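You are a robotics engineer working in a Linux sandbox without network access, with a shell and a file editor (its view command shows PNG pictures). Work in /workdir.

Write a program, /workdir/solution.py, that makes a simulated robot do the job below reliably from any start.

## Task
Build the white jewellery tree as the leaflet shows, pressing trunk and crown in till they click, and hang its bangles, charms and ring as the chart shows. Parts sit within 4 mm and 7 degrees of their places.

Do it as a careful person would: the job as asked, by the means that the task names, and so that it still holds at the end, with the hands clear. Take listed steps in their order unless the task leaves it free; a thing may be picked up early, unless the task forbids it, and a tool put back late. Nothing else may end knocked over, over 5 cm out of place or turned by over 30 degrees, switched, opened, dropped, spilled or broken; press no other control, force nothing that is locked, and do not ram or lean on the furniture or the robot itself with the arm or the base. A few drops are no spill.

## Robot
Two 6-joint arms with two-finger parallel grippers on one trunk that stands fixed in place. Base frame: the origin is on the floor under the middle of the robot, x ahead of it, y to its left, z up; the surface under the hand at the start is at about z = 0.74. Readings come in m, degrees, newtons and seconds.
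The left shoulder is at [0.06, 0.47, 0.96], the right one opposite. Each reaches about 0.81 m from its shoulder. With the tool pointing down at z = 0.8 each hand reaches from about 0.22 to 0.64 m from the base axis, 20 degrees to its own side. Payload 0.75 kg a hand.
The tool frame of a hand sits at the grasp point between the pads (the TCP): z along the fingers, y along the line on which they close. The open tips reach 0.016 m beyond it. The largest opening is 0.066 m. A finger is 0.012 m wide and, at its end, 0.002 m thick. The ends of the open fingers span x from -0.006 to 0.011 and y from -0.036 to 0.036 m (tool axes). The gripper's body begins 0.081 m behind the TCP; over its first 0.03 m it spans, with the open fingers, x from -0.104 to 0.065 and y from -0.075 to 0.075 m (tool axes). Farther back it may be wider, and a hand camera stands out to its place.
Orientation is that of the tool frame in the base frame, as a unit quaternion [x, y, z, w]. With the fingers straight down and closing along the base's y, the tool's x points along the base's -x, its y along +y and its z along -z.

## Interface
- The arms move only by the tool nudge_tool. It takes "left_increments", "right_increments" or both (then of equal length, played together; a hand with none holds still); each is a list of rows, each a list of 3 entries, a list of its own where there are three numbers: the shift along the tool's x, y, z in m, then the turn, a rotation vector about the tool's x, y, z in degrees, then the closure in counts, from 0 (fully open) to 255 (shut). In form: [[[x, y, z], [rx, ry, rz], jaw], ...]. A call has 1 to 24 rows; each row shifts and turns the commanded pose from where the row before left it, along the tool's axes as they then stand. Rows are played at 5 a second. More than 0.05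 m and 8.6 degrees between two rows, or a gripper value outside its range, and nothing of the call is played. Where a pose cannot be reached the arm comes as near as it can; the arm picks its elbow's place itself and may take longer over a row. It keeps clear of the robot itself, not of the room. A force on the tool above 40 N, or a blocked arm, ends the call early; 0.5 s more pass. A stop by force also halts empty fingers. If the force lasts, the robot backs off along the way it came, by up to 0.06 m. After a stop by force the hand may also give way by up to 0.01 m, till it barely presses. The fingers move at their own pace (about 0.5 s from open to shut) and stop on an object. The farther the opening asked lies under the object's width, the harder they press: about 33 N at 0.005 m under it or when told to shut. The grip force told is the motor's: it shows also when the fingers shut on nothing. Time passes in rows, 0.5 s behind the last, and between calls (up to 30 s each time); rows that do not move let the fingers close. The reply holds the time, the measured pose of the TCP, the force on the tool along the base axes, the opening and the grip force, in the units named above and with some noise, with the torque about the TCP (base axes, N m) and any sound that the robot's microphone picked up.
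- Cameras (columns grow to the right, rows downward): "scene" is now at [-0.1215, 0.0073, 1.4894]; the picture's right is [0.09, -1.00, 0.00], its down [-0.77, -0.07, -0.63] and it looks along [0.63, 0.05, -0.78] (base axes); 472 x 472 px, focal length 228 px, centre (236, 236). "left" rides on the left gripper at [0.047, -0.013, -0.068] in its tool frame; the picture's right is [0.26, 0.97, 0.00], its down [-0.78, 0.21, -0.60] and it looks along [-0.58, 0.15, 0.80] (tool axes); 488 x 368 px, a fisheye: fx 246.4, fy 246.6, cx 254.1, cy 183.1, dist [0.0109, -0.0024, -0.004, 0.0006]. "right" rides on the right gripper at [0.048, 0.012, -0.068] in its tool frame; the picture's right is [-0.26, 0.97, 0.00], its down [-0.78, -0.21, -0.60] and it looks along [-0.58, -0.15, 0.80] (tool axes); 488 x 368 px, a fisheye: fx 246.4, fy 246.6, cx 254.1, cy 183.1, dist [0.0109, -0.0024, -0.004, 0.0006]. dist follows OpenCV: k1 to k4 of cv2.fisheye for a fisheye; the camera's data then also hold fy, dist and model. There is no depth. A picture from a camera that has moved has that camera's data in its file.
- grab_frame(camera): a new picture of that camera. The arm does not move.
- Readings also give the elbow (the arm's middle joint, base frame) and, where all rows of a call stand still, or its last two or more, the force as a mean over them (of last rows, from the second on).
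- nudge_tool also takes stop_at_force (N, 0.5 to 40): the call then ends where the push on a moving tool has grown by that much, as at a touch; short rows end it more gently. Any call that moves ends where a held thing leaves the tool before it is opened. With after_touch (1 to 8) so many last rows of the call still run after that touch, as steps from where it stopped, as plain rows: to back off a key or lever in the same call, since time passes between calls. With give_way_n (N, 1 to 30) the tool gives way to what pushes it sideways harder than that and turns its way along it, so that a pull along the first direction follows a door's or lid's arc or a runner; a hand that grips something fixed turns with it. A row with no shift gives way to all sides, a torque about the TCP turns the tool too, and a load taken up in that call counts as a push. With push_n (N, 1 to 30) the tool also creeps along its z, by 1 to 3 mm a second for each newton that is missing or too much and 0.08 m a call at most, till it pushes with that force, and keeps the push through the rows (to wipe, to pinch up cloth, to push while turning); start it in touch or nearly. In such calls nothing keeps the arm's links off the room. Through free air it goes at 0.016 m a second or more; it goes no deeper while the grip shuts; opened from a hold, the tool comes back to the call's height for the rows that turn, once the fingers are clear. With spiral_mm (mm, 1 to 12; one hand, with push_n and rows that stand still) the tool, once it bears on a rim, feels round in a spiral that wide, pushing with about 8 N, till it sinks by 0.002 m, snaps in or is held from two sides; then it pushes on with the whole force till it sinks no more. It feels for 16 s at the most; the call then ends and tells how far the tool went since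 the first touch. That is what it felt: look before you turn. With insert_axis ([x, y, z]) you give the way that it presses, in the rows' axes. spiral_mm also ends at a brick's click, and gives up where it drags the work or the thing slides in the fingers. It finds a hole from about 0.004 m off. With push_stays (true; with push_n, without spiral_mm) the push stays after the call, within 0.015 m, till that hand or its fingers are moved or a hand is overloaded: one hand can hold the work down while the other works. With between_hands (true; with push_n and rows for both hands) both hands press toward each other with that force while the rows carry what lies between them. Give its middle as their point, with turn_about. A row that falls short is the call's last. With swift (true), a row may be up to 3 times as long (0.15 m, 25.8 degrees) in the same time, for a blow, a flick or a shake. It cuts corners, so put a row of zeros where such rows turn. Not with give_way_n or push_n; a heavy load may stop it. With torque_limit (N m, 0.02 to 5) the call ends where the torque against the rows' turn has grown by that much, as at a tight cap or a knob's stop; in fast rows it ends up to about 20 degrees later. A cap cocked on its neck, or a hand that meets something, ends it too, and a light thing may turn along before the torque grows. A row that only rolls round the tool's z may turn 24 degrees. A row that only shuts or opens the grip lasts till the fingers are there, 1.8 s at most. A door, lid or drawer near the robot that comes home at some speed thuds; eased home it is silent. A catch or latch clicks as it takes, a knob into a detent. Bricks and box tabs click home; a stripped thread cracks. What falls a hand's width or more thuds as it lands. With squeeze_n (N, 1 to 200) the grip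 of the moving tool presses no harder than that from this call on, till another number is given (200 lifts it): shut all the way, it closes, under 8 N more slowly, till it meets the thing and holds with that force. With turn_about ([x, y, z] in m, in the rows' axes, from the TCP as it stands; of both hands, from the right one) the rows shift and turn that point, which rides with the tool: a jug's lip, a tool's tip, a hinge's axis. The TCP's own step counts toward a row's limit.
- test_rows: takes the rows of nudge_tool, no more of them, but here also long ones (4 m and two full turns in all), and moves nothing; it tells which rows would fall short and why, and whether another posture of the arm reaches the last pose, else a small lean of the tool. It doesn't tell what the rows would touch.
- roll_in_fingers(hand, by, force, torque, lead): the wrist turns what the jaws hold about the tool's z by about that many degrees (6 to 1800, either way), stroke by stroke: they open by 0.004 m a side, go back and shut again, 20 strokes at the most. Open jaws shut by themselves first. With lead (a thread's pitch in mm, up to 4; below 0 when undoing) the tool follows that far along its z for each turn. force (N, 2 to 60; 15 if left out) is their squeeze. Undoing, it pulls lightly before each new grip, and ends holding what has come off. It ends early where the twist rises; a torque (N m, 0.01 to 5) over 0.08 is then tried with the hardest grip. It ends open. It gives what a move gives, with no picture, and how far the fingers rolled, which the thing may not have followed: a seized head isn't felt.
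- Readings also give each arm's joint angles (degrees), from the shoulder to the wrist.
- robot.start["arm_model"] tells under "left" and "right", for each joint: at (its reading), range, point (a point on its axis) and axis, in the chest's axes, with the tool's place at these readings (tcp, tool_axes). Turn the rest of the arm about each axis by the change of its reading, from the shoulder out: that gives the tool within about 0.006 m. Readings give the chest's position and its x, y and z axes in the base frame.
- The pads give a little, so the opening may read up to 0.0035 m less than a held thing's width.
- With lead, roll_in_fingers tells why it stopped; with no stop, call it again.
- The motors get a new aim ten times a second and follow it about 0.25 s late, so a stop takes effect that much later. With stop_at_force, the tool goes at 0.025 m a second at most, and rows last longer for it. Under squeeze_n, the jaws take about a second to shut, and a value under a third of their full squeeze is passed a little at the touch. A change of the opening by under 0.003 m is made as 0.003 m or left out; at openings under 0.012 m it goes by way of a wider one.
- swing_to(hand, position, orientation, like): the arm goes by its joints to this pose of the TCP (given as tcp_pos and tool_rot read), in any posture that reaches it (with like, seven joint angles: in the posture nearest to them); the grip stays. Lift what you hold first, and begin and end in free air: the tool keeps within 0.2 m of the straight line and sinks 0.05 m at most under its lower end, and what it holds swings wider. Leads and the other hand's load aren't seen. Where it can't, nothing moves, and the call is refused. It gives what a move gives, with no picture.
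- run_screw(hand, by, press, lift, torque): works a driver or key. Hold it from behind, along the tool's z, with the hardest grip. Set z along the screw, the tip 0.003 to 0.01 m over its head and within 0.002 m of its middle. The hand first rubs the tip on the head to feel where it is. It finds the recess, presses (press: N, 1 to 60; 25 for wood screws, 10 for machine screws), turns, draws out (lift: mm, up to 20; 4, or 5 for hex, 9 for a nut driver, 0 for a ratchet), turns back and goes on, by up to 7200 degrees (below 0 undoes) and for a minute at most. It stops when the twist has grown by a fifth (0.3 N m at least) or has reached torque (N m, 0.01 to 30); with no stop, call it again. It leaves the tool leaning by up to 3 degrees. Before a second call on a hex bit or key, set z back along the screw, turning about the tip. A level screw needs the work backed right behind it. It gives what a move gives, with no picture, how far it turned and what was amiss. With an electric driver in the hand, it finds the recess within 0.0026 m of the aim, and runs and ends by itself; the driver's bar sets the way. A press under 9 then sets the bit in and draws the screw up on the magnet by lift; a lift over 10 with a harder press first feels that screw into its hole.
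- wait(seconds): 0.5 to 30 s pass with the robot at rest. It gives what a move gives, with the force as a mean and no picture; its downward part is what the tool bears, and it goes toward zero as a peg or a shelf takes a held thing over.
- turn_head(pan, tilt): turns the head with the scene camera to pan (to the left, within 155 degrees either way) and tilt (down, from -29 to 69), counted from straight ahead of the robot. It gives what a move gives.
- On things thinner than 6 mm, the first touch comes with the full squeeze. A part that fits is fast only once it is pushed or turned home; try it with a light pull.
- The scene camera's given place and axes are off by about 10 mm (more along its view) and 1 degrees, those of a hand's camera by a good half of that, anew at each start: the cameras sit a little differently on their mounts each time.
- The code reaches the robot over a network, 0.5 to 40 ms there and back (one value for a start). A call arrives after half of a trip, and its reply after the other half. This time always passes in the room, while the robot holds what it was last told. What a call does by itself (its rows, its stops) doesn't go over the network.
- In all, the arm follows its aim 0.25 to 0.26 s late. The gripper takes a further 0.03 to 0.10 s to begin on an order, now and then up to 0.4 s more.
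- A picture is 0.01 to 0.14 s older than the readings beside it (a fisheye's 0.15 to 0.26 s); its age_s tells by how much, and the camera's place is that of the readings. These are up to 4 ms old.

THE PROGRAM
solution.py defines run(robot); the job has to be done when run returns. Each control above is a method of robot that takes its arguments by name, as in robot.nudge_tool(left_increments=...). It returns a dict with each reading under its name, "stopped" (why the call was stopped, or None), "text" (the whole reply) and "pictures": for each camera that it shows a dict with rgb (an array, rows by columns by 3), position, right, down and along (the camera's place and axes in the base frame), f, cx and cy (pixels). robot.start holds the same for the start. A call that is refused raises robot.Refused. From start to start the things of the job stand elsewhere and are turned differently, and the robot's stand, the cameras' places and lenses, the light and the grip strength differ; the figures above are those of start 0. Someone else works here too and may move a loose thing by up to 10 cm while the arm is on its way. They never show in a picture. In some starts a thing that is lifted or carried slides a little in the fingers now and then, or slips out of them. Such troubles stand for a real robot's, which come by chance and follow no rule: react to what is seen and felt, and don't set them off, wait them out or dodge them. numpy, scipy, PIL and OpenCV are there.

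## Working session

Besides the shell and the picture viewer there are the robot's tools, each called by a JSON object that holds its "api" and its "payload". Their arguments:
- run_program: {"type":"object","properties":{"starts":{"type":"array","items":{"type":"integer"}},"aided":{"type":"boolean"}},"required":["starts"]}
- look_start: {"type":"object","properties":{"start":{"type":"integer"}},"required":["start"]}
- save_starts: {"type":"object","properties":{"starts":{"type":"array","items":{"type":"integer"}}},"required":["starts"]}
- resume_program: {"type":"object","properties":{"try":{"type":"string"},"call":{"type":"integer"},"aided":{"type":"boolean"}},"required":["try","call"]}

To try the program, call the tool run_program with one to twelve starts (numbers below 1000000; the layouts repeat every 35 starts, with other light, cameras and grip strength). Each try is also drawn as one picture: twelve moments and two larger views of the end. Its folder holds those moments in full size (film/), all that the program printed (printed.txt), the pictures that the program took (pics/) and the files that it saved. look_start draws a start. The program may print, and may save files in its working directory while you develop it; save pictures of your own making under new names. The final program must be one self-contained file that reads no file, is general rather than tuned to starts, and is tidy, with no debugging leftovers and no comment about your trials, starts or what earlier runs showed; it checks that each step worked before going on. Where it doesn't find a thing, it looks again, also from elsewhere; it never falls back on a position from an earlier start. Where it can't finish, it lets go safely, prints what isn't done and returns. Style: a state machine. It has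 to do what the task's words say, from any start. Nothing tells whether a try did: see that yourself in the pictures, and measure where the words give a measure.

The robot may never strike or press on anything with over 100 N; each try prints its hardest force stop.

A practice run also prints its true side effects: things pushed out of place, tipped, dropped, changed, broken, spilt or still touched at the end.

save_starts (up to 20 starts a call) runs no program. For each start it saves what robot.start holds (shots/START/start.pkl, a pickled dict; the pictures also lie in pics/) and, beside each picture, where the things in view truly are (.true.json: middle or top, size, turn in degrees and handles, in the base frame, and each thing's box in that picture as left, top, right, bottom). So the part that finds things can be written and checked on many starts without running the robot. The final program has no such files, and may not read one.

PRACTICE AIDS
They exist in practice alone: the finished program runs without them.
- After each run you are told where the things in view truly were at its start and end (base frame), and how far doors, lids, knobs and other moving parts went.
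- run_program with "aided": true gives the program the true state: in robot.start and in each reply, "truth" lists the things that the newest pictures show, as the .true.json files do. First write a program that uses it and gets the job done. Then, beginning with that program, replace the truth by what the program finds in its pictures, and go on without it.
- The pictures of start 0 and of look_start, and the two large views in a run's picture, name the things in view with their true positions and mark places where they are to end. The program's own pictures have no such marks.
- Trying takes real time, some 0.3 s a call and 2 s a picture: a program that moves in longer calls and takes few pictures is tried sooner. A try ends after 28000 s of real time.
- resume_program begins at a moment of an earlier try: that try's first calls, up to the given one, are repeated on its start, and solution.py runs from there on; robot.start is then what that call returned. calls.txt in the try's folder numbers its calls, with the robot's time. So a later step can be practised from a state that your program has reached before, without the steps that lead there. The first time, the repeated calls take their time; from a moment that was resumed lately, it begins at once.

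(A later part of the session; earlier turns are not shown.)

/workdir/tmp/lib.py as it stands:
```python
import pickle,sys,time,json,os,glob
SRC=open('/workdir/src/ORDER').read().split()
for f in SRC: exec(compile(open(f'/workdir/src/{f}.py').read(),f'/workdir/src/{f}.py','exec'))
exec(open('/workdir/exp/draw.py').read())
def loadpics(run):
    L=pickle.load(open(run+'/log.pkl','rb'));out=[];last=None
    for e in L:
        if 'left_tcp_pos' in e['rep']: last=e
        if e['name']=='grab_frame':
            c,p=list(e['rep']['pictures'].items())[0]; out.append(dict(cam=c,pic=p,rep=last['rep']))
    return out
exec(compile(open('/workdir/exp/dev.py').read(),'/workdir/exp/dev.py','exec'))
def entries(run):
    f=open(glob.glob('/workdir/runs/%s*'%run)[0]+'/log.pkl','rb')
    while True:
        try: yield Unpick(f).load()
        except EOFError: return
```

```bash
cd /workdir && cat tmp/l.sh; cat tmp/q.py; cat exp/dev.py | head -150
```

```text
#!/bin/bash
# l.sh RUN [from to] : compact log
f=$(ls -d /workdir/runs/$1*|head -1)/out.txt
if [ -z "$2" ]; then grep -vE "locate .* True|locate camera .* w [0-9]{1,2} |proposal|settle|stay|travel|arm_model|stops so far|CHOOSE|===== VERIFY|===== INSPECT|===== BRING" $f | cut -c1-170
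else awk -v a=$2 -v b=$3 '($1+0>=a && $1+0<=b)' $f | grep -vE "arm_model|stay|travel|BEGIN|REPLY \{'stops" | cut -c1-170; fi
exec(open('tmp/lib.py').read())
run,hand,a,b=sys.argv[1],sys.argv[2],int(sys.argv[3]),int(sys.argv[4])
for e in entries(run):
    if e['n']>b: break
    r=e['rep']
    if e['n']>=a and e['name']!='grab_frame' and not isinstance(r,str):
        print(e['n'],e['name'][:5],len(e['args'].get(hand+'_increments',[])),np.array(r[hand+'_tcp_pos'])*1e3,deg(read_joints(hand,r)),r[hand+'_contact_force'],r[hand+'_ft_torque'],r[hand+'_opening'],r.get('stopped') or '')


# ================= development harness (never part of the final program)
import os, pickle, sys, time, traceback, types, glob
class Pick(pickle.Pickler):
    def persistent_id(s, o):
        if isinstance(o, (type, types.FunctionType)) and globals().get(o.__name__) is o: return ('g', o.__name__)
        if isinstance(o, (Tap, Replay)): return ('robot',)
        if isinstance(o, np.ndarray) and id(o) in dev.files: return ('pic', dev.files[id(o)][0])
    def reducer_override(s, o):
        if isinstance(o, View):
            d = {k: v for k, v in o.__dict__.items() if k not in ('rgb', '_oriented', 'depth', 'clear') and not k.startswith('_')}
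            d['depth'] = cv2.imencode('.png', np.uint16(np.clip(o.depth, 0, 9) * 1000))[1]
            d['clear'] = cv2.imencode('.png', o.clear)[1]
            return (new_view, (), d, None, None, set_view)
        return NotImplemented
def new_view(): return View.__new__(View)
def set_view(v, d):
    v.__dict__.update(d); v.depth = np.float32(cv2.imdecode(d['depth'], -1)) / 1000; v.clear = cv2.imdecode(d['clear'], -1)
    v.set_balance(v.balance)
class Unpick(pickle.Unpickler):
    def persistent_load(s, p):
        if p[0] == 'g': return globals()[p[1]]
        if p[0] == 'robot': return dev.robot
        f = p[1] if os.path.exists(p[1]) else sorted(glob.glob('/workdir/runs/*/' + os.path.basename(p[1])))[0]
        a = np.load(f); dev.keep(a, p[1]); return a
class Tap:
    def __init__(s, robot): s.r = robot; s.start = robot.start; s.Refused = robot.Refused
    def __getattr__(s, name):
        if name.startswith('__'): raise AttributeError(name)
        def call(**a):
            dev.n += 1
            try: rep = getattr(s.r, name)(**a)
            except s.Refused as e:
                dev.record(name, a, str(e)); dev.note('REFUSED', name, str(e)[:200]); raise
            dev.record(name, a, rep)
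            return rep
        return call
class Replay:
    class Refused(Exception): pass
    class End(BaseException): pass
    def __init__(s, run, n=0):
        s.f = open(run + '/log.pkl', 'rb'); s.n = n; s.start = Unpick(s.f).load()['rep']
    def __getattr__(s, name):
        if name.startswith('__'): raise AttributeError(name)
        def call(**a):
            while True:
                try: e = Unpick(s.f).load()
                except EOFError: raise s.End('end of log')
                if e['n'] > s.n and (e['name'] == name or name == 'grab_frame' or e['name'] == 'grab_frame'): break
            if e['name'] != name or a.get('camera') != e['args'].get('camera'): raise s.End('diverged at %d: %s for %s' % (e['n'], e['name'], name))
            s.n = dev.n = e['n']
            if isinstance(e['rep'], str): raise s.Refused(e['rep'])
            dev.heed(e['rep']); return e['rep']
        return call
class Dev:
    def __init__(s): s.n = 0; s.files = {}; s.out = sys.stdout; s.log = None; s.robot = None; s.clock = 0; s.truth = {}; s.dir = '/workdir/tmp/dev/'; s.t0 = time.time(); s.stop = None; s.shown = []
    def keep(s, a, f):
        import weakref
        k = id(a); s.files[k] = (f, weakref.ref(a, lambda _: s.files.pop(k, None)))
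    def heed(s, rep):
        s.clock = rep.get('clock', s.clock)
        if rep.get('truth'): s.things = rep['truth']
        for t in rep.get('truth') or []: s.truth[t['name']] = t
        extra = {k: v for k, v in rep.items() if v and not k.startswith(('left', 'right', 'chest', 'head', 'text', 'pic', 'truth', 'clock', 'taken'))}
        if extra: s.note('REPLY', str(extra)[:300])
    def record(s, name, a, rep):
        if not isinstance(rep, str):
            for c, p in rep.get('pictures', {}).items():
                f = '%s_%04d_%s.npy' % (s.tag, s.n, c); p['rgb'] = np.array(p['rgb'], np.uint8); np.save(f, p['rgb']); s.keep(p['rgb'], f)
            s.heed(rep); rep = {k: ({c: dict(p) for c, p in v.items()} if k == 'pictures' else v) for k, v in rep.items()}
        Pick(s.log).dump(dict(n=s.n, name=name, args=a, rep=rep)); s.log.flush()
    def note(s, *a): print('%4d %6.1f' % (s.n, s.clock), *a, file=s.out, flush=True)
    def show(s, views, outs, label=''):
        f = s.dir + 'v%04d_%s.jpg' % (s.n, label.replace(' ', '_')[:30]); s.shown.append(f)
        cv2.imwrite(f, np.hstack([draw(v, outs, 2, '%d %s' % (s.n, label))[:736] if v.dist is not None else draw(v, outs, 2, label)[104:840] for v in views]))
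    def checkpoint(s, job):
        if s.log:
            with open('c%04d.pkl' % s.n, 'wb') as f: Pick(f).dump((job, random.bit_generator.state, s.truth))
        if s.stop and eval(s.stop, globals(), dict(job=job, n=s.n, state=job.state.name, part=job.part.name if job.part else '')): raise Replay.End('stop')
    def cheat(s, scene):
        y = [t for t in s.truth.values() if t['name'].startswith('yellow')][0]['centre']; d = scene.tray.T[:3, 3] - [y[0] - .028, y[1] + .215, .74]
        for part in scene.parts:
            t = s.truth.get({'spur': 'ring spur', 'green ring': 'green resin ring'}.get(part.name))
            if t: part.local = yawed(t['centre'] + d - (0.0185 * EZ if part.peg else 0), t['yaw']); part.found = True; part.doubt(2, 3)
    def load(s, path):
        job, state, s.truth = Unpick(open(path, 'rb')).load(); random.bit_generator.state = state
        s.n = int(path[-8:-4])
        for p, new in zip(job.scene.parts, kit(job.scene.foot)):
            p.home = (p.home[0] if hasattr(p, 'home') else p.support), new.seat
            if not p.homeward: new.seat = p.seat
            for k, v in new.__dict__.items():
                if k in ('shape', 'slot', 'seat', 'way', 'spine', 'dip', 'length') or not hasattr(p, k): setattr(p, k, v)
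        if s.robot is not None:
            fresh = Job(s.robot)
            for old, new in zip([job, job.scene] + job.scene.arms, [fresh, fresh.scene] + fresh.scene.arms):
                for k, v in new.__dict__.items():
                    if k == 'gripper' or not hasattr(old, k): setattr(old, k, v)
        for o in job.scene.parts + [job.scene.tray, job.scene.foot] + [v.node for v in getattr(job.scene, 'views', [])]: o.__dict__.setdefault('expected', None); o.__dict__.setdefault('missed', False)
        for arm in job.scene.arms:
            if 'balance' in arm.__dict__: arm.whites = [arm.__dict__.pop('balance')] * 200
            vs = [v for v in getattr(job.scene, 'views', []) if getattr(v, 'arm', None) is arm]
            if getattr(arm, 'field', None) is None and vs:
                import copy; f = arm.field = copy.copy(vs[0]); f.node = Node(arm.mount); f.depth = 9 * np.float32(f.clear)
                for c in arm.gripper.pieces(FULL_OPENING)[:5]: f.cover(c)
        return job
    def replay(s, run, n):
        run = glob.glob('/workdir/runs/%s*' % run)[0]; os.makedirs(s.dir, exist_ok=True); s.robot = Replay(run, n)
        return s.load('%s/c%04d.pkl' % (run, n))
dev = Dev()
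def run(robot):
    dev.out = open('out.txt', 'w'); dev.log = open('log.pkl', 'wb'); dev.dir = ''; dev.tag = 'p%08x' % np.random.default_rng().integers(1 << 32)
    dev.robot = Tap(robot); dev.stop = STOP; cv2.setNumThreads(1)
    try:
        job = dev.load(RESUME) if RESUME else None
        dev.record('start', {}, robot.start)
        job = job or Job(dev.robot)
        globals().get('experiment', Job.run)(job)
    except Replay.End: pass
    except Exception: dev.note(traceback.format_exc()); print(traceback.format_exc()[-160:])
    dev.note('end wall %.0f cpu %.0f' % (time.time() - dev.t0, time.process_time()))
```

```bash
cd /workdir && for s in 37 40 46 57; do echo "#### $s"; grep -E "SETBACK|plan |VERIFY |pass |REBASE" runs/023_start$s/out.txt | grep -v "=====" | cut -c1-130; done
```

```text
#### 37
  66  157.3 plan left (6.6, 0) home
  76  174.1 pass 11.6 [ 38.  37.  64.  29.  89. -69.] [ 51.  56.  79. -36. -59.  34.]
 123  224.3 VERIFY long trunk True True [ 0.54  0.14 -0.13] [ 0.45  0.11 -0.13  0.15 -0.36 -0.14]
 130  241.1 plan right (8.6, 0) home
 172  292.4 SETBACK PRESS stopped in row 2 (right hand): the force on the tool passed its limit at 40 N (the readings are from aft
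 218  323.8 SETBACK PRESS stopped in row 2 (right hand): the force on the tool passed its limit at 40 N (the readings are from aft
 253  356.5 SETBACK PRESS stopped in row 2 (right hand): the force on the tool passed its limit at 40 N (the readings are from aft
 274  395.7 REBASE [506.52  -1.81 740.     0.     0.     0.01]
 274  395.7 REBASE [55.59  0.26 32.58  0.01 -0.02  0.05]
 310  428.9 SETBACK PRESS stopped in row 2 (right hand): the force on the tool passed its limit at 42 N (the readings are from aft
 317  438.3 pass 9.5 [  23.   52.   62. -110.  -83.   69.] [ 41.  48.  77. -60. -52.  45.]
 368  492.6 VERIFY medium trunk True True [ 0.22  0.68 -0.62] [ 0.2   0.68 -0.62  0.   -0.07 -0.59]
 376  513.4 plan right (4.4, 0) home
 431  580.0 VERIFY short trunk True True [ 0.53 -0.06  0.13] [ 0.21 -0.01  0.12 -0.21 -1.23 -0.25]
 440  602.2 plan right (4.4, 0) home
 490  662.9 VERIFY crown True True [ 0.21 -0.14  0.92] [ 0.29 -0.08  0.92 -0.26  0.33 -0.36]
 505  696.9 plan right (1.8, 0) [-115.    20.    26.2]
 569  769.2 VERIFY spur True True [ 0.08 -0.89  0.42] [ 0.13 -0.77  0.42 -0.47  0.21  0.  ]
 569  769.2 plan left (35.5, 3) home
 583  792.8 pass 32.2 [ 30.  33. 118. 106.  73. -35.] [ 51.  45. 103. -25. -63. 125.]
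 597  816.2 pass 22.5 [ 53.  46.  91. -32. -64.  43.] [ 23.  23. 139. 104.  67.  43.]
 610  842.2 pass 13.4 [ 59.  -0. 127. 100. -29. -73.] [ 55.  48.  75. -66. -35.  61.]
 669  902.0 VERIFY long right bough True True [-0.44  0.09 -0.02] [ 0.32  0.22 -0.03 -1.88 -0.17  0.12]
 669  902.0 plan left (6.3, 0) home
 736  972.2 VERIFY long left bough True True [-0.03 -0.42  0.38] [-0.1   0.11  0.37 -1.92  0.38  0.42]
 745  991.1 plan right (2.5, 0) [-130.  -150.    15.6]
 780 1042.6 VERIFY green ring True True [ 0.84 -1.35 -1.98] [  0.84  -1.35  -1.98  -4.63 -15.1    0.2 ]
 780 1042.6 plan left (18.1, 1) home
 795 1064.6 pass 14.3 [  66.   31.   86.  136.  -31. -155.] [ 28.  41.  93.  96.  79. 122.]
 860 1150.8 VERIFY medium right bough True True [-0.43  0.15  0.57] [ 0.33  0.64  0.56 -2.32 -0.49 -0.45]
 860 1150.8 plan left (6.6, 0) home
 911 1206.2 VERIFY medium left bough True True [-0.46  0.12  0.34] [-0.37  0.37  0.33 -1.84  0.35  0.51]
 911 1206.2 plan left (19.5, 1) home
 932 1234.7 pass 16.7 [  72.   51.   75. -109.   51.   60.] [ 20.  34. 108. -81. -76.  26.]
 974 1286.1 SETBACK RELEASE the right arm is held up
1035 1437.2 plan right (11.7, 0) home
1055 1468.9 SETBACK DRAW the right arm is held up
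1069 1498.9 REBASE [506.51  -1.78 740.     0.     0.     0.02]
1069 1498.9 REBASE [ 79.95 -31.27  32.57  -0.02  -0.    -6.63]
1105 1533.9 VERIFY short right bough True True [0.43 1.25 0.68] [-0.79 -0.57  0.67 -1.71  0.31  0.19]
1105 1533.9 plan left (6.7, 0) home
1132 1581.8 pass 23.5 [54. 39. 72. 19. 38. 54.] [ 37.  24. 120. 121.  40.  72.]
1148 1609.3 pass 13.3 [  25.   32.  131.  130.   84. -111.] [ 56.  45.  90. 134.  46.  90.]
1197 1671.7 VERIFY short left bough True True [ 0.9  -0.35  0.1 ] [ 0.64 -0.33  0.1  -1.32 -0.27 -0.28]
1197 1671.7 plan left (1.3, 0) home
1315 1786.5 SETBACK INSERT the spur does not go in
1425 1877.0 SETBACK INSERT the spur does not go in
1531 1951.6 SETBACK INSERT the spur does not go in
1550 1995.3 REBASE [506.4   -1.66 740.    -0.    -0.     0.04]
1550 1995.3 REBASE [ 85.61 -34.    32.82  -0.25   0.02  -5.41]
1605 2047.6 VERIFY spur True True [ 0.07 -0.68 -0.01] [ 0.06 -0.71 -0.01  0.14 -0.05 -0.  ]
1605 2047.6 plan right (4.6, 0) home
1622 2079.8 pass 10.9 [  47.   31.  114.    8.  -34. -142.] [ 41.  49.  84. 114.  47.   0.]
1674 2153.6 VERIFY green ring True True [1.11 0.58 0.04] [ 1.11  0.58  0.04 -1.25  0.34  0.  ]
1674 2153.6 plan right (2.3, 0) home
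1716 2216.6 VERIFY teal bangle True True [-0.52 -1.17 -1.41] [-0.52 -1.41  1.17 -2.03 -3.39 -0.  ]
1716 2216.6 plan right (1.2, 0) home
1751 2272.6 VERIFY purple bangle True True [ 1.46  0.59 -1.7 ] [ 1.46 -1.7  -0.59 -1.15 -3.96  0.01]
1751 2272.6 plan right (12.5, 1) home
1760 2285.3 pass 12.3 [ 62.  12. 138.  31. -34. -71.] [ 45.  56.  82. -70. -73.  -8.]
1798 2341.6 VERIFY yellow bangle True True [ 0.29  1.29 -0.33] [  0.29  -0.33  -1.29   0.85 -14.15   0.11]
1798 2341.6 plan right (0.4, 0) home
1837 2393.5 VERIFY red bangle True True [1.31 2.59 0.07] [ 1.31  0.07 -2.59  0.83 -4.32  0.01]
1837 2393.5 plan right (0.3, 0) home
1882 2450.4 VERIFY orange bangle True True [ 0.71  0.09 -0.5 ] [ 0.71 -0.5  -0.09 -0.55  0.21 -0.  ]
1882 2450.4 plan right (0.9, 0) home
1914 2497.2 VERIFY blue bangle True True [-0.04  0.36  0.09] [-0.04  0.09 -0.36 -0.08 -0.15  0.  ]
1914 2497.2 plan right (12.5, 1) home
1924 2513.2 pass 11.2 [  21.   19.  128.  102.   54. -160.] [ 57.  46.  69.  51.  28. -85.]
1979 2583.0 VERIFY square charm True True [-0.12  0.63  0.03] [-0.43  0.03 -0.48  0.25 -0.22  3.52]
1979 2583.0 plan right (11.1, 1) home
1990 2599.8 pass 10.6 [ 37.  13. 117.  72.  23.  55.] [ 53.  36.  88. -82. -20.  42.]
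2006 2620.9 SETBACK BRING a move of the left arm was refused: it found no way there; nothing moved
2042 2654.9 VERIFY heart charm True True [ 0.6  -0.83 -0.2 ] [-0.94 -0.2  -0.4  -0.23  0.14  3.32]
#### 40
  68  151.0 plan left (4.9, 0) home
 107  199.4 VERIFY long trunk True True [ 0.37  0.46 -0.13] [ 0.29  0.41 -0.13  0.18 -0.31  0.39]
 114  217.2 plan left (3.0, 0) home
 163  265.4 VERIFY medium trunk True True [ 0.5  -0.19 -0.02] [ 0.42 -0.16 -0.02 -0.1  -0.35  0.02]
 163  265.4 plan left (1.3, 0) home
 202  314.6 VERIFY short trunk True True [ 0.11 -0.44 -0.02] [ 0.12 -0.31 -0.02 -0.51  0.05 -0.15]
 202  314.6 plan left (3.8, 0) home
 248  370.1 VERIFY crown True True [ 0.3  -0.5   0.69] [ 0.28 -0.45  0.69 -0.18 -0.05 -0.18]
 256  387.5 plan right (6.8, 0) [-130.  -150.    15.6]
 291  440.8 VERIFY green ring True True [-0.38  0.09 -2.73] [-0.38  0.09 -2.73 -2.24  0.59 -0.02]
 291  440.8 plan left (20.7, 1) home
 310  469.4 pass 16.4 [ 32.  12. 121.  52.  44. 148.] [58. 47. 66. 58. 23. 28.]
 378  549.5 VERIFY long right bough True True [-0.55  0.05  0.29] [ 0.35  0.31  0.28 -2.28 -0.49  0.64]
 378  549.5 plan left (6.7, 0) home
 438  610.7 VERIFY long left bough True True [0.87 0.06 0.45] [ 0.65  0.16  0.44 -1.83 -0.68  0.04]
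 438  610.7 plan left (18.5, 1) home
 461  651.5 pass 14.8 [ 66.  29.  94. -65.  22.  67.] [ 29.  44.  78.  74.  83. 152.]
 520  727.7 VERIFY medium right bough True True [-0.4   0.27  0.36] [ 0.32  0.5   0.35 -2.27 -0.61 -0.7 ]
 527  748.0 plan left (1.4, 0) [-115.    20.    26.2]
 582  815.5 VERIFY spur True True [-0.46  1.58  0.55] [-0.46  1.6   0.55 -0.09 -0.   -0.  ]
 582  815.5 plan left (6.6, 0) home
 664  889.1 VERIFY medium left bough True True [-0.3  -0.34  0.12] [-0.12  0.1   0.11 -2.16  0.02  0.65]
 664  889.1 plan left (19.1, 1) home
 678  914.3 pass 16.9 [  38.   37.   81.   53.   55. -111.] [ 60.  32. 109.  29. -44.  27.]
 730  984.3 SETBACK RELEASE the right arm is held up
 743 1011.4 plan right (11.6, 0) home
 768 1052.2 SETBACK DRAW the right arm is held up
 825 1109.8 VERIFY short right bough False True [ 0. -0. -0.] [ 0.  0. -0. -0. -0. -0.]
 825 1109.8 SETBACK VERIFY the short right bough does not sit in its place
 835 1132.0 REBASE [511.96  46.12 740.     0.    -0.     0.02]
 835 1132.0 REBASE [71.95 -7.38 32.47  0.02  0.03 -4.83]
 892 1269.2 plan right (14.7, 1) [ 73.4 215.8  27.6]
 901 1286.4 pass 12.3 [  25.   33.  111.   92.   77. -150.] [ 51.  41.  97. -53. -49.  -8.]
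 949 1348.5 VERIFY short right bough True True [-0.46  1.69  0.52] [-0.68  1.47  0.62  0.75 -0.88 -0.15]
 949 1348.5 plan left (5.7, 0) home
1000 1405.6 VERIFY short left bough True True [-0.2  -0.73  0.16] [-0.13 -0.1   0.15 -2.02  1.31 -0.  ]
1000 1405.6 plan left (1.3, 0) home
1082 1494.7 VERIFY spur True True [-0.27 -0.22 -0.18] [-0.06 -0.16 -0.19 -0.26  0.83  0.  ]
1082 1494.7 plan left (4.7, 0) home
1122 1555.9 VERIFY green ring True True [-1.44 -0.56  0.5 ] [-1.44 -0.56  0.5   0.35 -1.1   0.01]
1122 1555.9 plan right (9.0, 1) home
1134 1576.9 pass 8.7 [  28.   28.  101.   78.   51. -102.] [  39.   47.   76.   85.   53. -103.]
1175 1644.2 VERIFY teal bangle True True [ 0.78 -0.87  0.21] [ 0.78  0.21  0.87 -0.12 -1.94 -0.  ]
1175 1644.2 plan right (1.2, 0) home
1207 1685.9 VERIFY purple bangle True True [-0.89  0.1  -0.65] [-0.89 -0.65 -0.1  -0.64 -1.51  0.  ]
1207 1685.9 plan right (12.5, 1) home
1216 1698.7 pass 12.4 [ 45.  36. 109. -52. -64. 109.] [ 39.  33. 128. -52. -81. -83.]
1260 1767.1 VERIFY yellow bangle True True [ 1.41  0.34 -0.67] [  1.41  -0.67  -0.34  -0.17 -14.5   -0.02]
1260 1767.1 plan right (3.8, 0) home
1297 1820.8 VERIFY red bangle True True [ 1.75 -0.34  0.1 ] [ 1.75  0.1   0.34 -1.08 19.35  0.13]
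1297 1820.8 plan right (9.0, 1) home
1307 1839.1 pass 8.7 [ 49.  36.  65.  11.  75. -66.] [ 55.  30. 117. -16. -43.  10.]
1343 1892.1 VERIFY orange bangle True True [ 0.35 -0.47 -0.03] [ 0.35 -0.03  0.47 -0.25  0.08  0.  ]
1343 1892.1 plan right (12.3, 1) home
1354 1909.9 pass 11.8 [  68.   28.  121. -110.   57. -114.] [ 61.  41. 101.   5. -41. -77.]
1400 1970.3 VERIFY square charm True True [0.59 0.31 0.03] [ 0.34  0.03 -0.57 -0.14 -2.06  2.8 ]
1400 1970.3 plan right (11.1, 1) home
1412 1988.7 pass 10.1 [ 30.  29. 108.  94.  61.  42.] [ 58.  33.  72.   6.  47. -25.]
1453 2032.0 VERIFY heart charm True True [ 0.08  0.16 -0.35] [ 0.01 -0.35  0.18 -0.03 -0.74 -1.38]
1453 2032.0 plan left (19.4, 1) home
1472 2060.2 pass 17.1 [60. 45. 59. 10. 34. 11.] [ 17.  28. 107.  85.  77. -65.]
1543 2136.8 VERIFY short right bough True True [-0.41 -0.07  0.22] [ 0.43  0.37  0.22 -1.81  0.09 -0.38]
1543 2136.8 plan right (0.7, 0) home
1573 2178.9 VERIFY blue bangle True True [-0.13 -0.99 -0.31] [-0.13 -0.31  0.99 -0.6  -0.53  0.  ]
#### 46
  64  125.8 plan left (1.7, 0) home
 124  208.5 VERIFY long trunk True True [ 0.15 -0.    0.21] [ 0.05  0.02  0.21 -0.1  -0.39 -1.13]
 124  208.5 plan left (1.7, 0) home
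 168  266.4 VERIFY medium trunk True True [ 0.13 -0.03 -0.25] [ 0.19  0.06 -0.26 -0.34  0.23  0.27]
 175  283.0 plan right (2.6, 0) home
 209  325.5 VERIFY short trunk True True [ 0.54  0.41 -0.02] [ 0.54  0.47 -0.02 -0.23 -0.02 -0.07]
 209  325.5 plan left (5.4, 0) home
 262  397.0 VERIFY crown True True [ 0.21 -0.6   0.65] [ 0.02 -0.53  0.65 -0.25 -0.73 -1.46]
 262  397.0 plan left (19.4, 1) home
 277  418.4 pass 17.8 [  50.   34.   74.   18.   62. -143.] [ 34.  48.  81.  94.  74. 154.]
 342  490.8 VERIFY long right bough True True [-0.29  0.22  0.48] [-0.14  0.19  0.47 -2.02 -1.23  0.55]
 342  490.8 plan left (6.6, 0) home
 402  556.4 VERIFY long left bough True True [0.88 0.07 0.41] [ 0.38  0.22  0.39 -2.03 -1.82  0.01]
 402  556.4 plan left (18.7, 1) home
 426  598.9 pass 14.5 [  66.   44.   83. -128.   25.   73.] [ 22.  25. 135. 130.  74.  53.]
 483  678.4 VERIFY medium right bough True True [ 0.26 -0.4   1.02] [-0.01  0.81  1.   -2.21  1.6   0.09]
 483  678.4 plan left (6.6, 0) home
 561  763.0 VERIFY medium left bough True True [-0.06 -0.09  0.5 ] [ 0.05  0.33  0.49 -1.72  0.24  0.15]
 561  763.0 plan left (19.6, 1) home
 579  790.9 pass 16.6 [ 44.  48.  58.  47.  78. -89.] [  60.   21.  127. -154.   46. -132.]
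 642  888.8 SETBACK RELEASE the right arm is held up
 655  921.7 plan right (9.1, 0) home
 679  969.7 SETBACK SET_DOWN the short right bough had to be put down
 692  995.2 REBASE [504.8    3.55 740.    -0.     0.     0.02]
 692  995.2 REBASE [ 68.3  -12.    32.69  -0.02   0.03  -7.94]
 699 1010.9 plan right (10.4, 0) home
 751 1062.5 VERIFY short right bough True True [-0.6   0.91  0.26] [-0.47 -0.62  0.24 -1.74 -2.71 -1.1 ]
 751 1062.5 plan left (5.3, 0) home
 866 1173.5 SETBACK INSERT the short left bough does not go in
 953 1232.7 VERIFY short left bough True True [ 0.23 -0.49  0.14] [-0.02 -0.02  0.13 -2.09 -0.19 -0.3 ]
 962 1247.7 plan left (1.3, 0) home
1026 1326.3 VERIFY spur True True [0.21 0.82 0.49] [ 0.27  0.7   0.49  0.5   0.25 -0.  ]
1026 1326.3 plan right (5.4, 0) home
1065 1392.4 VERIFY teal bangle True True [-0.42  0.46 -0.9 ] [-0.42 -0.9  -0.46  0.17 13.73 -0.02]
1065 1392.4 plan right (1.0, 0) home
1101 1449.3 VERIFY purple bangle True True [ 1.19 -1.4  -0.57] [ 1.19 -0.57  1.4  -0.76  1.3  -0.  ]
1101 1449.3 plan right (12.4, 1) home
1110 1462.1 pass 12.7 [ 19.  20. 135. -64. -79.  16.] [ 48.  46.  83. -54. -61.  39.]
1152 1524.7 VERIFY yellow bangle True True [ 0.27 -0.61 -0.65] [  0.27  -0.65   0.61   0.59 -17.     0.08]
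1152 1524.7 plan right (0.5, 0) home
1187 1575.0 VERIFY red bangle True True [ 6.36 -0.14  5.25] [ 6.36  5.25  0.14 -0.37  0.86 -0.  ]
1187 1575.0 plan right (3.9, 0) home
1223 1633.8 VERIFY orange bangle True True [-0.15 -1.    0.45] [-0.15  0.45  1.   -1.77 14.55  0.23]
1223 1633.8 plan right (0.5, 0) home
1255 1682.2 VERIFY blue bangle True True [-0.67 -0.22 -0.34] [-0.67 -0.34  0.22  0.01 -1.52  0.  ]
1255 1682.2 plan right (12.3, 1) home
1262 1698.4 SETBACK PICK the fingers have missed the square charm
1274 1718.5 plan right (12.7, 1) home
1284 1732.7 pass 12.0 [  47.   42.   76.   75.   56. -139.] [ 60.  15. 139.  28. -40. -39.]
1329 1797.7 VERIFY square charm True True [ 1.11  0.21 -0.06] [ 0.84 -0.06 -0.76 -1.54 14.44 -0.62]
1329 1797.7 plan right (11.3, 1) home
1339 1813.9 pass 10.2 [ 41.  21. 117. 107.  37.  -0.] [ 61.  28. 118.  16. -37. 134.]
1394 1887.0 VERIFY heart charm True True [ 0.04 -0.52 -0.21] [-0.3  -0.21 -0.43  0.27 -0.12 -1.48]
1394 1887.0 plan left (1.2, 0) home
1460 1968.5 VERIFY spur True True [-0.07  0.25  0.01] [-0.13  0.23  0.01  0.07 -0.22  0.  ]
1467 1984.1 plan right (4.8, 0) home
1476 1998.8 pass 10.7 [ 21.  41.  95.  97.  81. -78.] [ 53.  44.  54.  10.  49. 120.]
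1525 2064.1 VERIFY green ring True True [ 0.22  0.18 -0.32] [ 0.22  0.18 -0.32 -1.   -0.3   0.  ]
#### 57
  71  137.7 plan left (1.7, 0) home
 118  209.3 VERIFY long trunk True True [ 0.08 -0.18  0.18] [ 0.   -0.16  0.18 -0.11 -0.31 -0.43]
 128  240.9 plan left (2.6, 0) home
 183  305.8 VERIFY medium trunk True True [ 0.35  0.16 -0.36] [ 0.28  0.13 -0.36  0.09 -0.29 -0.48]
 194  333.1 plan left (4.3, 0) home
 236  388.5 VERIFY short trunk True True [1.13 0.24 0.12] [ 0.82  0.12  0.12  0.49 -1.22  0.79]
 236  388.5 plan left (3.4, 0) home
 253  414.9 SETBACK BRING a move of the left arm was refused: it found no way there; nothing moved
 256  416.3 SETBACK BRING a move of the left arm was refused: it found no way there; nothing moved
 259  417.9 SETBACK BRING a move of the left arm was refused: it found no way there; nothing moved
 270  442.9 REBASE [506.53  41.95 740.     0.    -0.     0.01]
 270  442.9 REBASE [55.33  0.2  32.54 -0.02  0.03  0.06]
 272  442.9 SETBACK BRING a move of the left arm was refused: it found no way there; nothing moved
 273  445.3 pass 67.5 [ 56.  50.  65.  97. -20. -41.] [ 29.  26.  82.  35.  52. -58.]
 288  470.1 pass 9.1 [  50.   18.   97.   15.   40. -117.] [ 37.  52.  83. 114.  68. 146.]
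 339  537.9 VERIFY crown True True [ 0.03 -0.03  0.96] [-0.07 -0.07  0.96  0.14 -0.42 -0.23]
 350  565.0 plan right (5.9, 0) [-115.   -85.    26.2]
 415  639.5 VERIFY spur True True [-0.44  0.68  0.46] [-0.4   0.66  0.46  0.05  0.15  0.  ]
 415  639.5 plan left (35.7, 3) home
 432  664.2 pass 32.9 [ 48.  44.  94. 158.  44. -48.] [ 55.  20. 123.  33. -30.  83.]
 446  689.4 pass 22.8 [ 36.  41. 101. -72. -68. -56.] [ 34.  35. 113. 112.  69. -70.]
 463  722.9 pass 13.5 [ 75.  49.  62. -74.  63. -93.] [ 31.  41. 116. -59. -79.   5.]
 525  807.6 VERIFY long right bough True True [-0.77 -0.1   0.1 ] [ 0.42  0.31  0.08 -2.12 -1.3   0.02]
 525  807.6 plan left (6.5, 0) home
 591  875.8 VERIFY long left bough True True [0.75 0.05 0.4 ] [ 0.33  0.23  0.39 -1.95 -1.47  0.1 ]
 591  875.8 plan left (18.4, 1) home
 614  919.5 pass 14.8 [ 71.  55.  66. -85.  61.  79.] [ 27.  47.  65.  56.  86. 118.]
 668  989.0 VERIFY medium right bough True True [-0.03 -0.14  1.01] [-0.01  0.7   1.   -2.22  0.1  -0.17]
 668  989.0 plan left (6.7, 0) home
 726 1056.5 VERIFY medium left bough True True [ 0.19 -0.29  0.25] [ 0.16  0.28  0.24 -1.84 -0.52  0.34]
 726 1056.5 plan left (19.3, 1) home
 749 1093.4 pass 17.4 [  69.   51.   64.  -65.   51. -103.] [24. 43. 78. 65. 85. 95.]
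 802 1167.3 VERIFY short right bough True True [ 0.33 -0.33  0.  ] [-0.33  0.62 -0.   -0.75 -0.6  -0.37]
 802 1167.3 plan left (5.1, 0) home
 876 1266.6 VERIFY short left bough True True [-1.12 -1.52  0.44] [-1.81 -0.49  0.43 -1.96 -0.79 -0.58]
 876 1266.6 plan left (1.2, 0) home
 931 1340.0 VERIFY spur True True [0.65 0.38 0.1 ] [ 0.36  0.22  0.09  0.61 -1.16 -0.  ]
 938 1354.9 plan right (6.0, 0) home
 979 1412.8 VERIFY green ring True True [-0.4  -1.42  0.06] [-0.4  -1.42  0.06  0.29 -0.59 -0.  ]
 979 1412.8 plan right (8.8, 1) home
 993 1434.1 pass 9.0 [ 60.  29. 122.   3. -49. -58.] [ 41.  24. 122. 140.  42. 147.]
1034 1498.3 VERIFY teal bangle True True [-2.97  1.69 -0.25] [-2.97 -0.25 -1.69  0.23  5.04 -0.01]
1034 1498.3 plan right (1.1, 0) home
1066 1543.4 VERIFY purple bangle True True [-0.23  2.55 -1.  ] [-0.23 -1.   -2.55 -2.58 -3.54 -0.01]
1066 1543.4 plan right (12.4, 1) home
1077 1559.3 pass 12.5 [ 37.  36.  98.  94.  67. 127.] [ 41.  36. 123. -28. -80. -87.]
1121 1629.0 VERIFY yellow bangle True True [ 0.2  -0.71 -0.42] [  0.2   -0.42   0.71  -0.23 -14.79  -0.03]
1121 1629.0 plan right (1.3, 0) home
1155 1677.5 VERIFY red bangle True True [ 1.34 -0.85  0.36] [ 1.34  0.36  0.85 -0.15 -1.46 -0.01]
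1155 1677.5 plan right (4.1, 0) home
1191 1732.5 VERIFY orange bangle True True [-0.14 -0.15 -0.11] [-0.14 -0.11  0.15 -1.27 14.9   0.17]
1191 1732.5 plan right (0.7, 0) home
1228 1781.9 VERIFY blue bangle True True [ 0.23 -0.79 -0.26] [ 0.23 -0.26  0.79 -0.99 -0.13 -0.  ]
1228 1781.9 plan right (12.2, 1) home
1244 1801.9 pass 11.1 [  51.   11.  125.  -94.   21. -145.] [ 52.  48.  80. -31. -31. -16.]
1293 1864.9 VERIFY square charm True True [-0.03  0.44 -0.34] [-0.25 -0.34 -0.36 -0.23 -0.36 -0.37]
1293 1864.9 plan right (11.3, 1) home
1304 1883.0 pass 10.4 [ 50.  43.  87. 107.  47.  51.] [  32.   12.  121.   72.   36. -101.]
1317 1904.1 SETBACK INSPECT the heart charm is not seen in the hand
1365 1969.4 SETBACK RELEASE something has fallen
1380 2006.9 REBASE [506.67  42.04 740.    -0.     0.     0.01]
1380 2006.9 REBASE [50.48 -2.88 32.55 -0.01  0.02 -2.93]
1474 2225.1 REBASE [506.69  42.06 740.    -0.    -0.     0.01]
1474 2225.1 REBASE [49.89 -3.05 32.59 -0.02  0.05 -2.94]
1551 2420.0 REBASE [506.72  42.07 740.    -0.    -0.     0.01]
1551 2420.0 REBASE [50.02 -3.03 32.57 -0.01  0.05 -2.92]
1551 2420.0 SETBACK SURVEY the heart charm is nowhere to be seen
1562 2449.7 REBASE [506.74  42.07 740.    -0.    -0.     0.01]
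1562 2449.7 REBASE [50.   -3.07 32.59 -0.01  0.06 -2.89]
1607 2549.6 REBASE [506.76  42.07 740.    -0.    -0.     0.01]
1607 2549.6 REBASE [49.84 -3.15 32.59 -0.01  0.06 -2.94]
1614 2572.9 SETBACK PICK no hand can take the heart charm
1622 2591.8 SETBACK PICK no hand can take the heart charm
1658 2666.5 SETBACK PICK no hand can take the heart charm
1677 2717.4 REBASE [506.76  42.09 740.    -0.    -0.     0.01]
1677 2717.4 REBASE [50.06 -3.14 32.54  0.    0.05 -2.93]
```

```bash
cd /workdir; tmp/l.sh 023_start46 625 645; python3 tmp/q.py 023_start46 right 632 643; grep -E "^ *6(3[5-9]|4[0-2]) " runs/023_start46/out.txt | grep -E "travel|stay" | cut -c1-200
```

```text
 625  876.6 locate camera blur 0.4 share 0.60 w 293 True  [-0.01  0.   -0.02 -0.01 -0.   -0.01] [0.23 0.22 0.2  0.09 0.1  0.09] | 0.00/0 0.00/0 0.00/0 0.53/8 0.62/97 0.59
 626  876.6 locate camera blur 0.2 share 0.67 w 507 True  [ 0.01  0.   -0.    0.01 -0.    0.01] [0.18 0.2  0.16 0.03 0.03 0.03] | 0.75/177 0.28/16 0.76/7 0.69/39 0.70/105
 626  876.6 locate short right bough blur 1.8 share 0.57 w 123 True  [ 0.26  0.09 -0.07  0.11 -0.26  0.2 ] [0.15 0.15 0.1  0.16 0.3  0.24] | 0.66/202
 626  876.6 at [-0.25  0.09 11.31] tilt 0.2 3.5 0.0
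 627  878.2 settle right [ 0.13 -0.05 -3.    0.03  0.   -0.04] step [0.01 0.32 0.  ] got [ 0.01  0.14 -0.03] lead [ 0.09 -0.17 -0.79  0.3  -0.21 -0.22] [0. 0. 0.]
 628  878.2 locate camera blur 0.4 share 0.62 w 298 True  [ 0.04 -0.01  0.02 -0.01  0.01  0.  ] [0.22 0.2  0.19 0.08 0.09 0.09] | 0.00/0 0.00/0 0.00/0 0.56/11 0.65/100 0.
 629  878.2 locate camera blur 0.2 share 0.67 w 509 True  [ 0.01  0.    0.01 -0.    0.    0.  ] [0.18 0.19 0.16 0.03 0.03 0.03] | 0.75/177 0.27/16 0.75/7 0.67/39 0.70/105
 629  878.2 locate short right bough blur 1.7 share 0.58 w 118 True  [ 0.16  0.2  -0.09  0.07 -0.05  0.03] [0.15 0.15 0.11 0.17 0.32 0.24] | 0.68/204
 629  878.2 at [-0.17 -0.03  9.94] tilt 0.3 3.0 0.0
 630  879.8 settle right [ 0.08  0.01 -3.    0.05 -0.01 -0.08] step [0.02 0.34 0.  ] got [-0.01  0.14  0.02] lead [ 0.12 -0.15 -0.8   0.31 -0.23 -0.42] [0. 0. 0.]
 631  879.8 locate camera blur 0.3 share 0.62 w 300 True  [-0.01 -0.01 -0.01 -0.   -0.   -0.01] [0.21 0.2  0.18 0.08 0.09 0.08] | 0.00/0 0.00/0 0.00/0 0.55/13 0.61/102 0.
 632  879.8 locate camera blur 0.2 share 0.67 w 508 True  [ 0.03  0.   -0.01 -0.   -0.    0.01] [0.18 0.19 0.15 0.03 0.03 0.03] | 0.75/177 0.29/16 0.77/7 0.69/39 0.70/105
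 632  879.8 locate short right bough blur 1.7 share 0.58 w 113 True  [ 0.09  0.06 -0.03  0.07 -0.17  0.05] [0.15 0.15 0.1  0.17 0.35 0.26] | 0.65/206
 632  879.8 at [-0.3  -0.22  8.28] tilt 0.4 3.6 0.0
 633  881.5 settle right [ 0.15  0.1  -3.    0.08 -0.07 -0.08] step [0.03 0.35 0.  ] got [ 0.02  0.42 -0.18] lead [ 0.16 -0.42 -0.62  0.39 -0.27 -0.38] [0. 0. 0.]
 634  881.5 locate camera blur 0.4 share 0.60 w 304 True  [ 0.08  0.   -0.   -0.   -0.02 -0.01] [0.21 0.2  0.19 0.08 0.09 0.08] | 0.00/0 0.00/0 0.00/0 0.65/16 0.62/105 0.
 635  881.5 locate camera blur 0.2 share 0.68 w 505 True  [ 0.02  0.   -0.03 -0.01  0.    0.01] [0.17 0.19 0.15 0.03 0.03 0.03] | 0.74/178 0.28/16 0.78/7 0.68/39 0.72/104
 635  881.5 locate short right bough blur 1.6 share 0.62 w 105 True  [ 0.01  0.02  0.01  0.02 -0.09 -0.03] [0.17 0.16 0.1  0.16 0.38 0.25] | 0.67/209
 635  881.5 at [-0.07 -0.13  4.71] tilt 0.4 4.5 0.0
 636  882.6 settle right [ 0.04  0.06 -3.    0.09 -0.05 -0.04] step [0.03 0.35 0.  ] got [-0.01  0.71 -0.51] lead [ 0.19 -0.71 -0.11  0.46 -0.17 -0.54] [1. 0. 0.]
 637  882.6 locate camera blur 0.4 share 0.59 w 307 True  [ 0.03  0.   -0.01 -0.   -0.01 -0.01] [0.21 0.21 0.19 0.08 0.09 0.08] | 0.00/0 0.00/0 0.00/0 0.66/22 0.60/109 0.
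 638  882.6 locate camera blur 0.2 share 0.68 w 500 True  [-0.02 -0.01  0.02 -0.01 -0.01 -0.  ] [0.17 0.19 0.15 0.03 0.03 0.03] | 0.75/176 0.27/16 0.78/7 0.70/39 0.70/100
 638  882.6 locate short right bough blur 1.5 share 0.57 w 90 True  [-0.   -0.24  0.23 -0.2  -0.21  0.04] [0.19 0.17 0.13 0.19 0.45 0.28] | 0.65/209
 638  882.6 at [0.05 0.25 0.46] tilt 0.3 4.7 0.0
 638  882.6 ===== RELEASE short right bough wall 1302 cpu 137 mem 209
 642  888.8 SETBACK RELEASE the right arm is held up
 642  888.8 ===== RECOVER short right bough wall 1319 cpu 137 mem 209
 642  888.8 ===== FIND short right bough wall 1319 cpu 137 mem 209
 642  888.8 vantage right 4.1
633 nudge 2 [ 605.6  -93.4 1018.7] [ 21.67  60.33  56.93 -48.97 -80.21 106.2 ] [-14.6, -6.1, 4.5] [-0.08, 0.14, -0.14] 0.006 
636 nudge 2 [ 606.2  -93.1 1014.2] [ 21.67  61.04  56.41 -48.99 -80.39 106.1 ] [-14.7, -6.9, 4.7] [-0.12, 0.15, -0.11] 0.006 
639 nudge 2 [ 606.2  -93.1 1014.2] [ 21.67  61.07  56.38 -48.98 -80.41 106.1 ] [-0.3, -0.8, -1.0] [0.09, -0.02, 0.06] 0.006 
640 nudge 2 [ 605.8  -92.8 1013.9] [ 21.65  61.02  56.39 -49.27 -80.4  106.1 ] [-1.0, 0.4, -0.3] [0.15, -0.02, 0.09] 0.0339 
641 nudge 10 [ 591.9 -124.4 1003.7] [ 18.91  58.46  64.49 -50.78 -87.24 102.63] [13.6, 12.1, -0.9] [0.26, -0.05, 0.02] 0.0339 
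642 nudge 2 [ 591.4 -123.9 1004. ] [ 18.95  58.4   64.53 -50.86 -87.26 102.41] [3.6, 2.4, -1.7] [0.08, -0.08, 0.04] 0.0339 
643 nudge 24 [ 618.3 -342.1 1084. ] [ -6.86  32.53  69.19 -98.36 -78.39 -34.77] [9.2, -1.4, -1.0] [0.15, 0.06, 0.18] 0.0339 
 641  887.8 travel right [ 17.5   59.83  64.15 -50.83 -87.17 103.  ] [ 1.41 -1.37  0.35  0.06 -0.07 -0.37] [-1. -1.  1.] [-0.15 -2.96  0.14] miss 20.4
```

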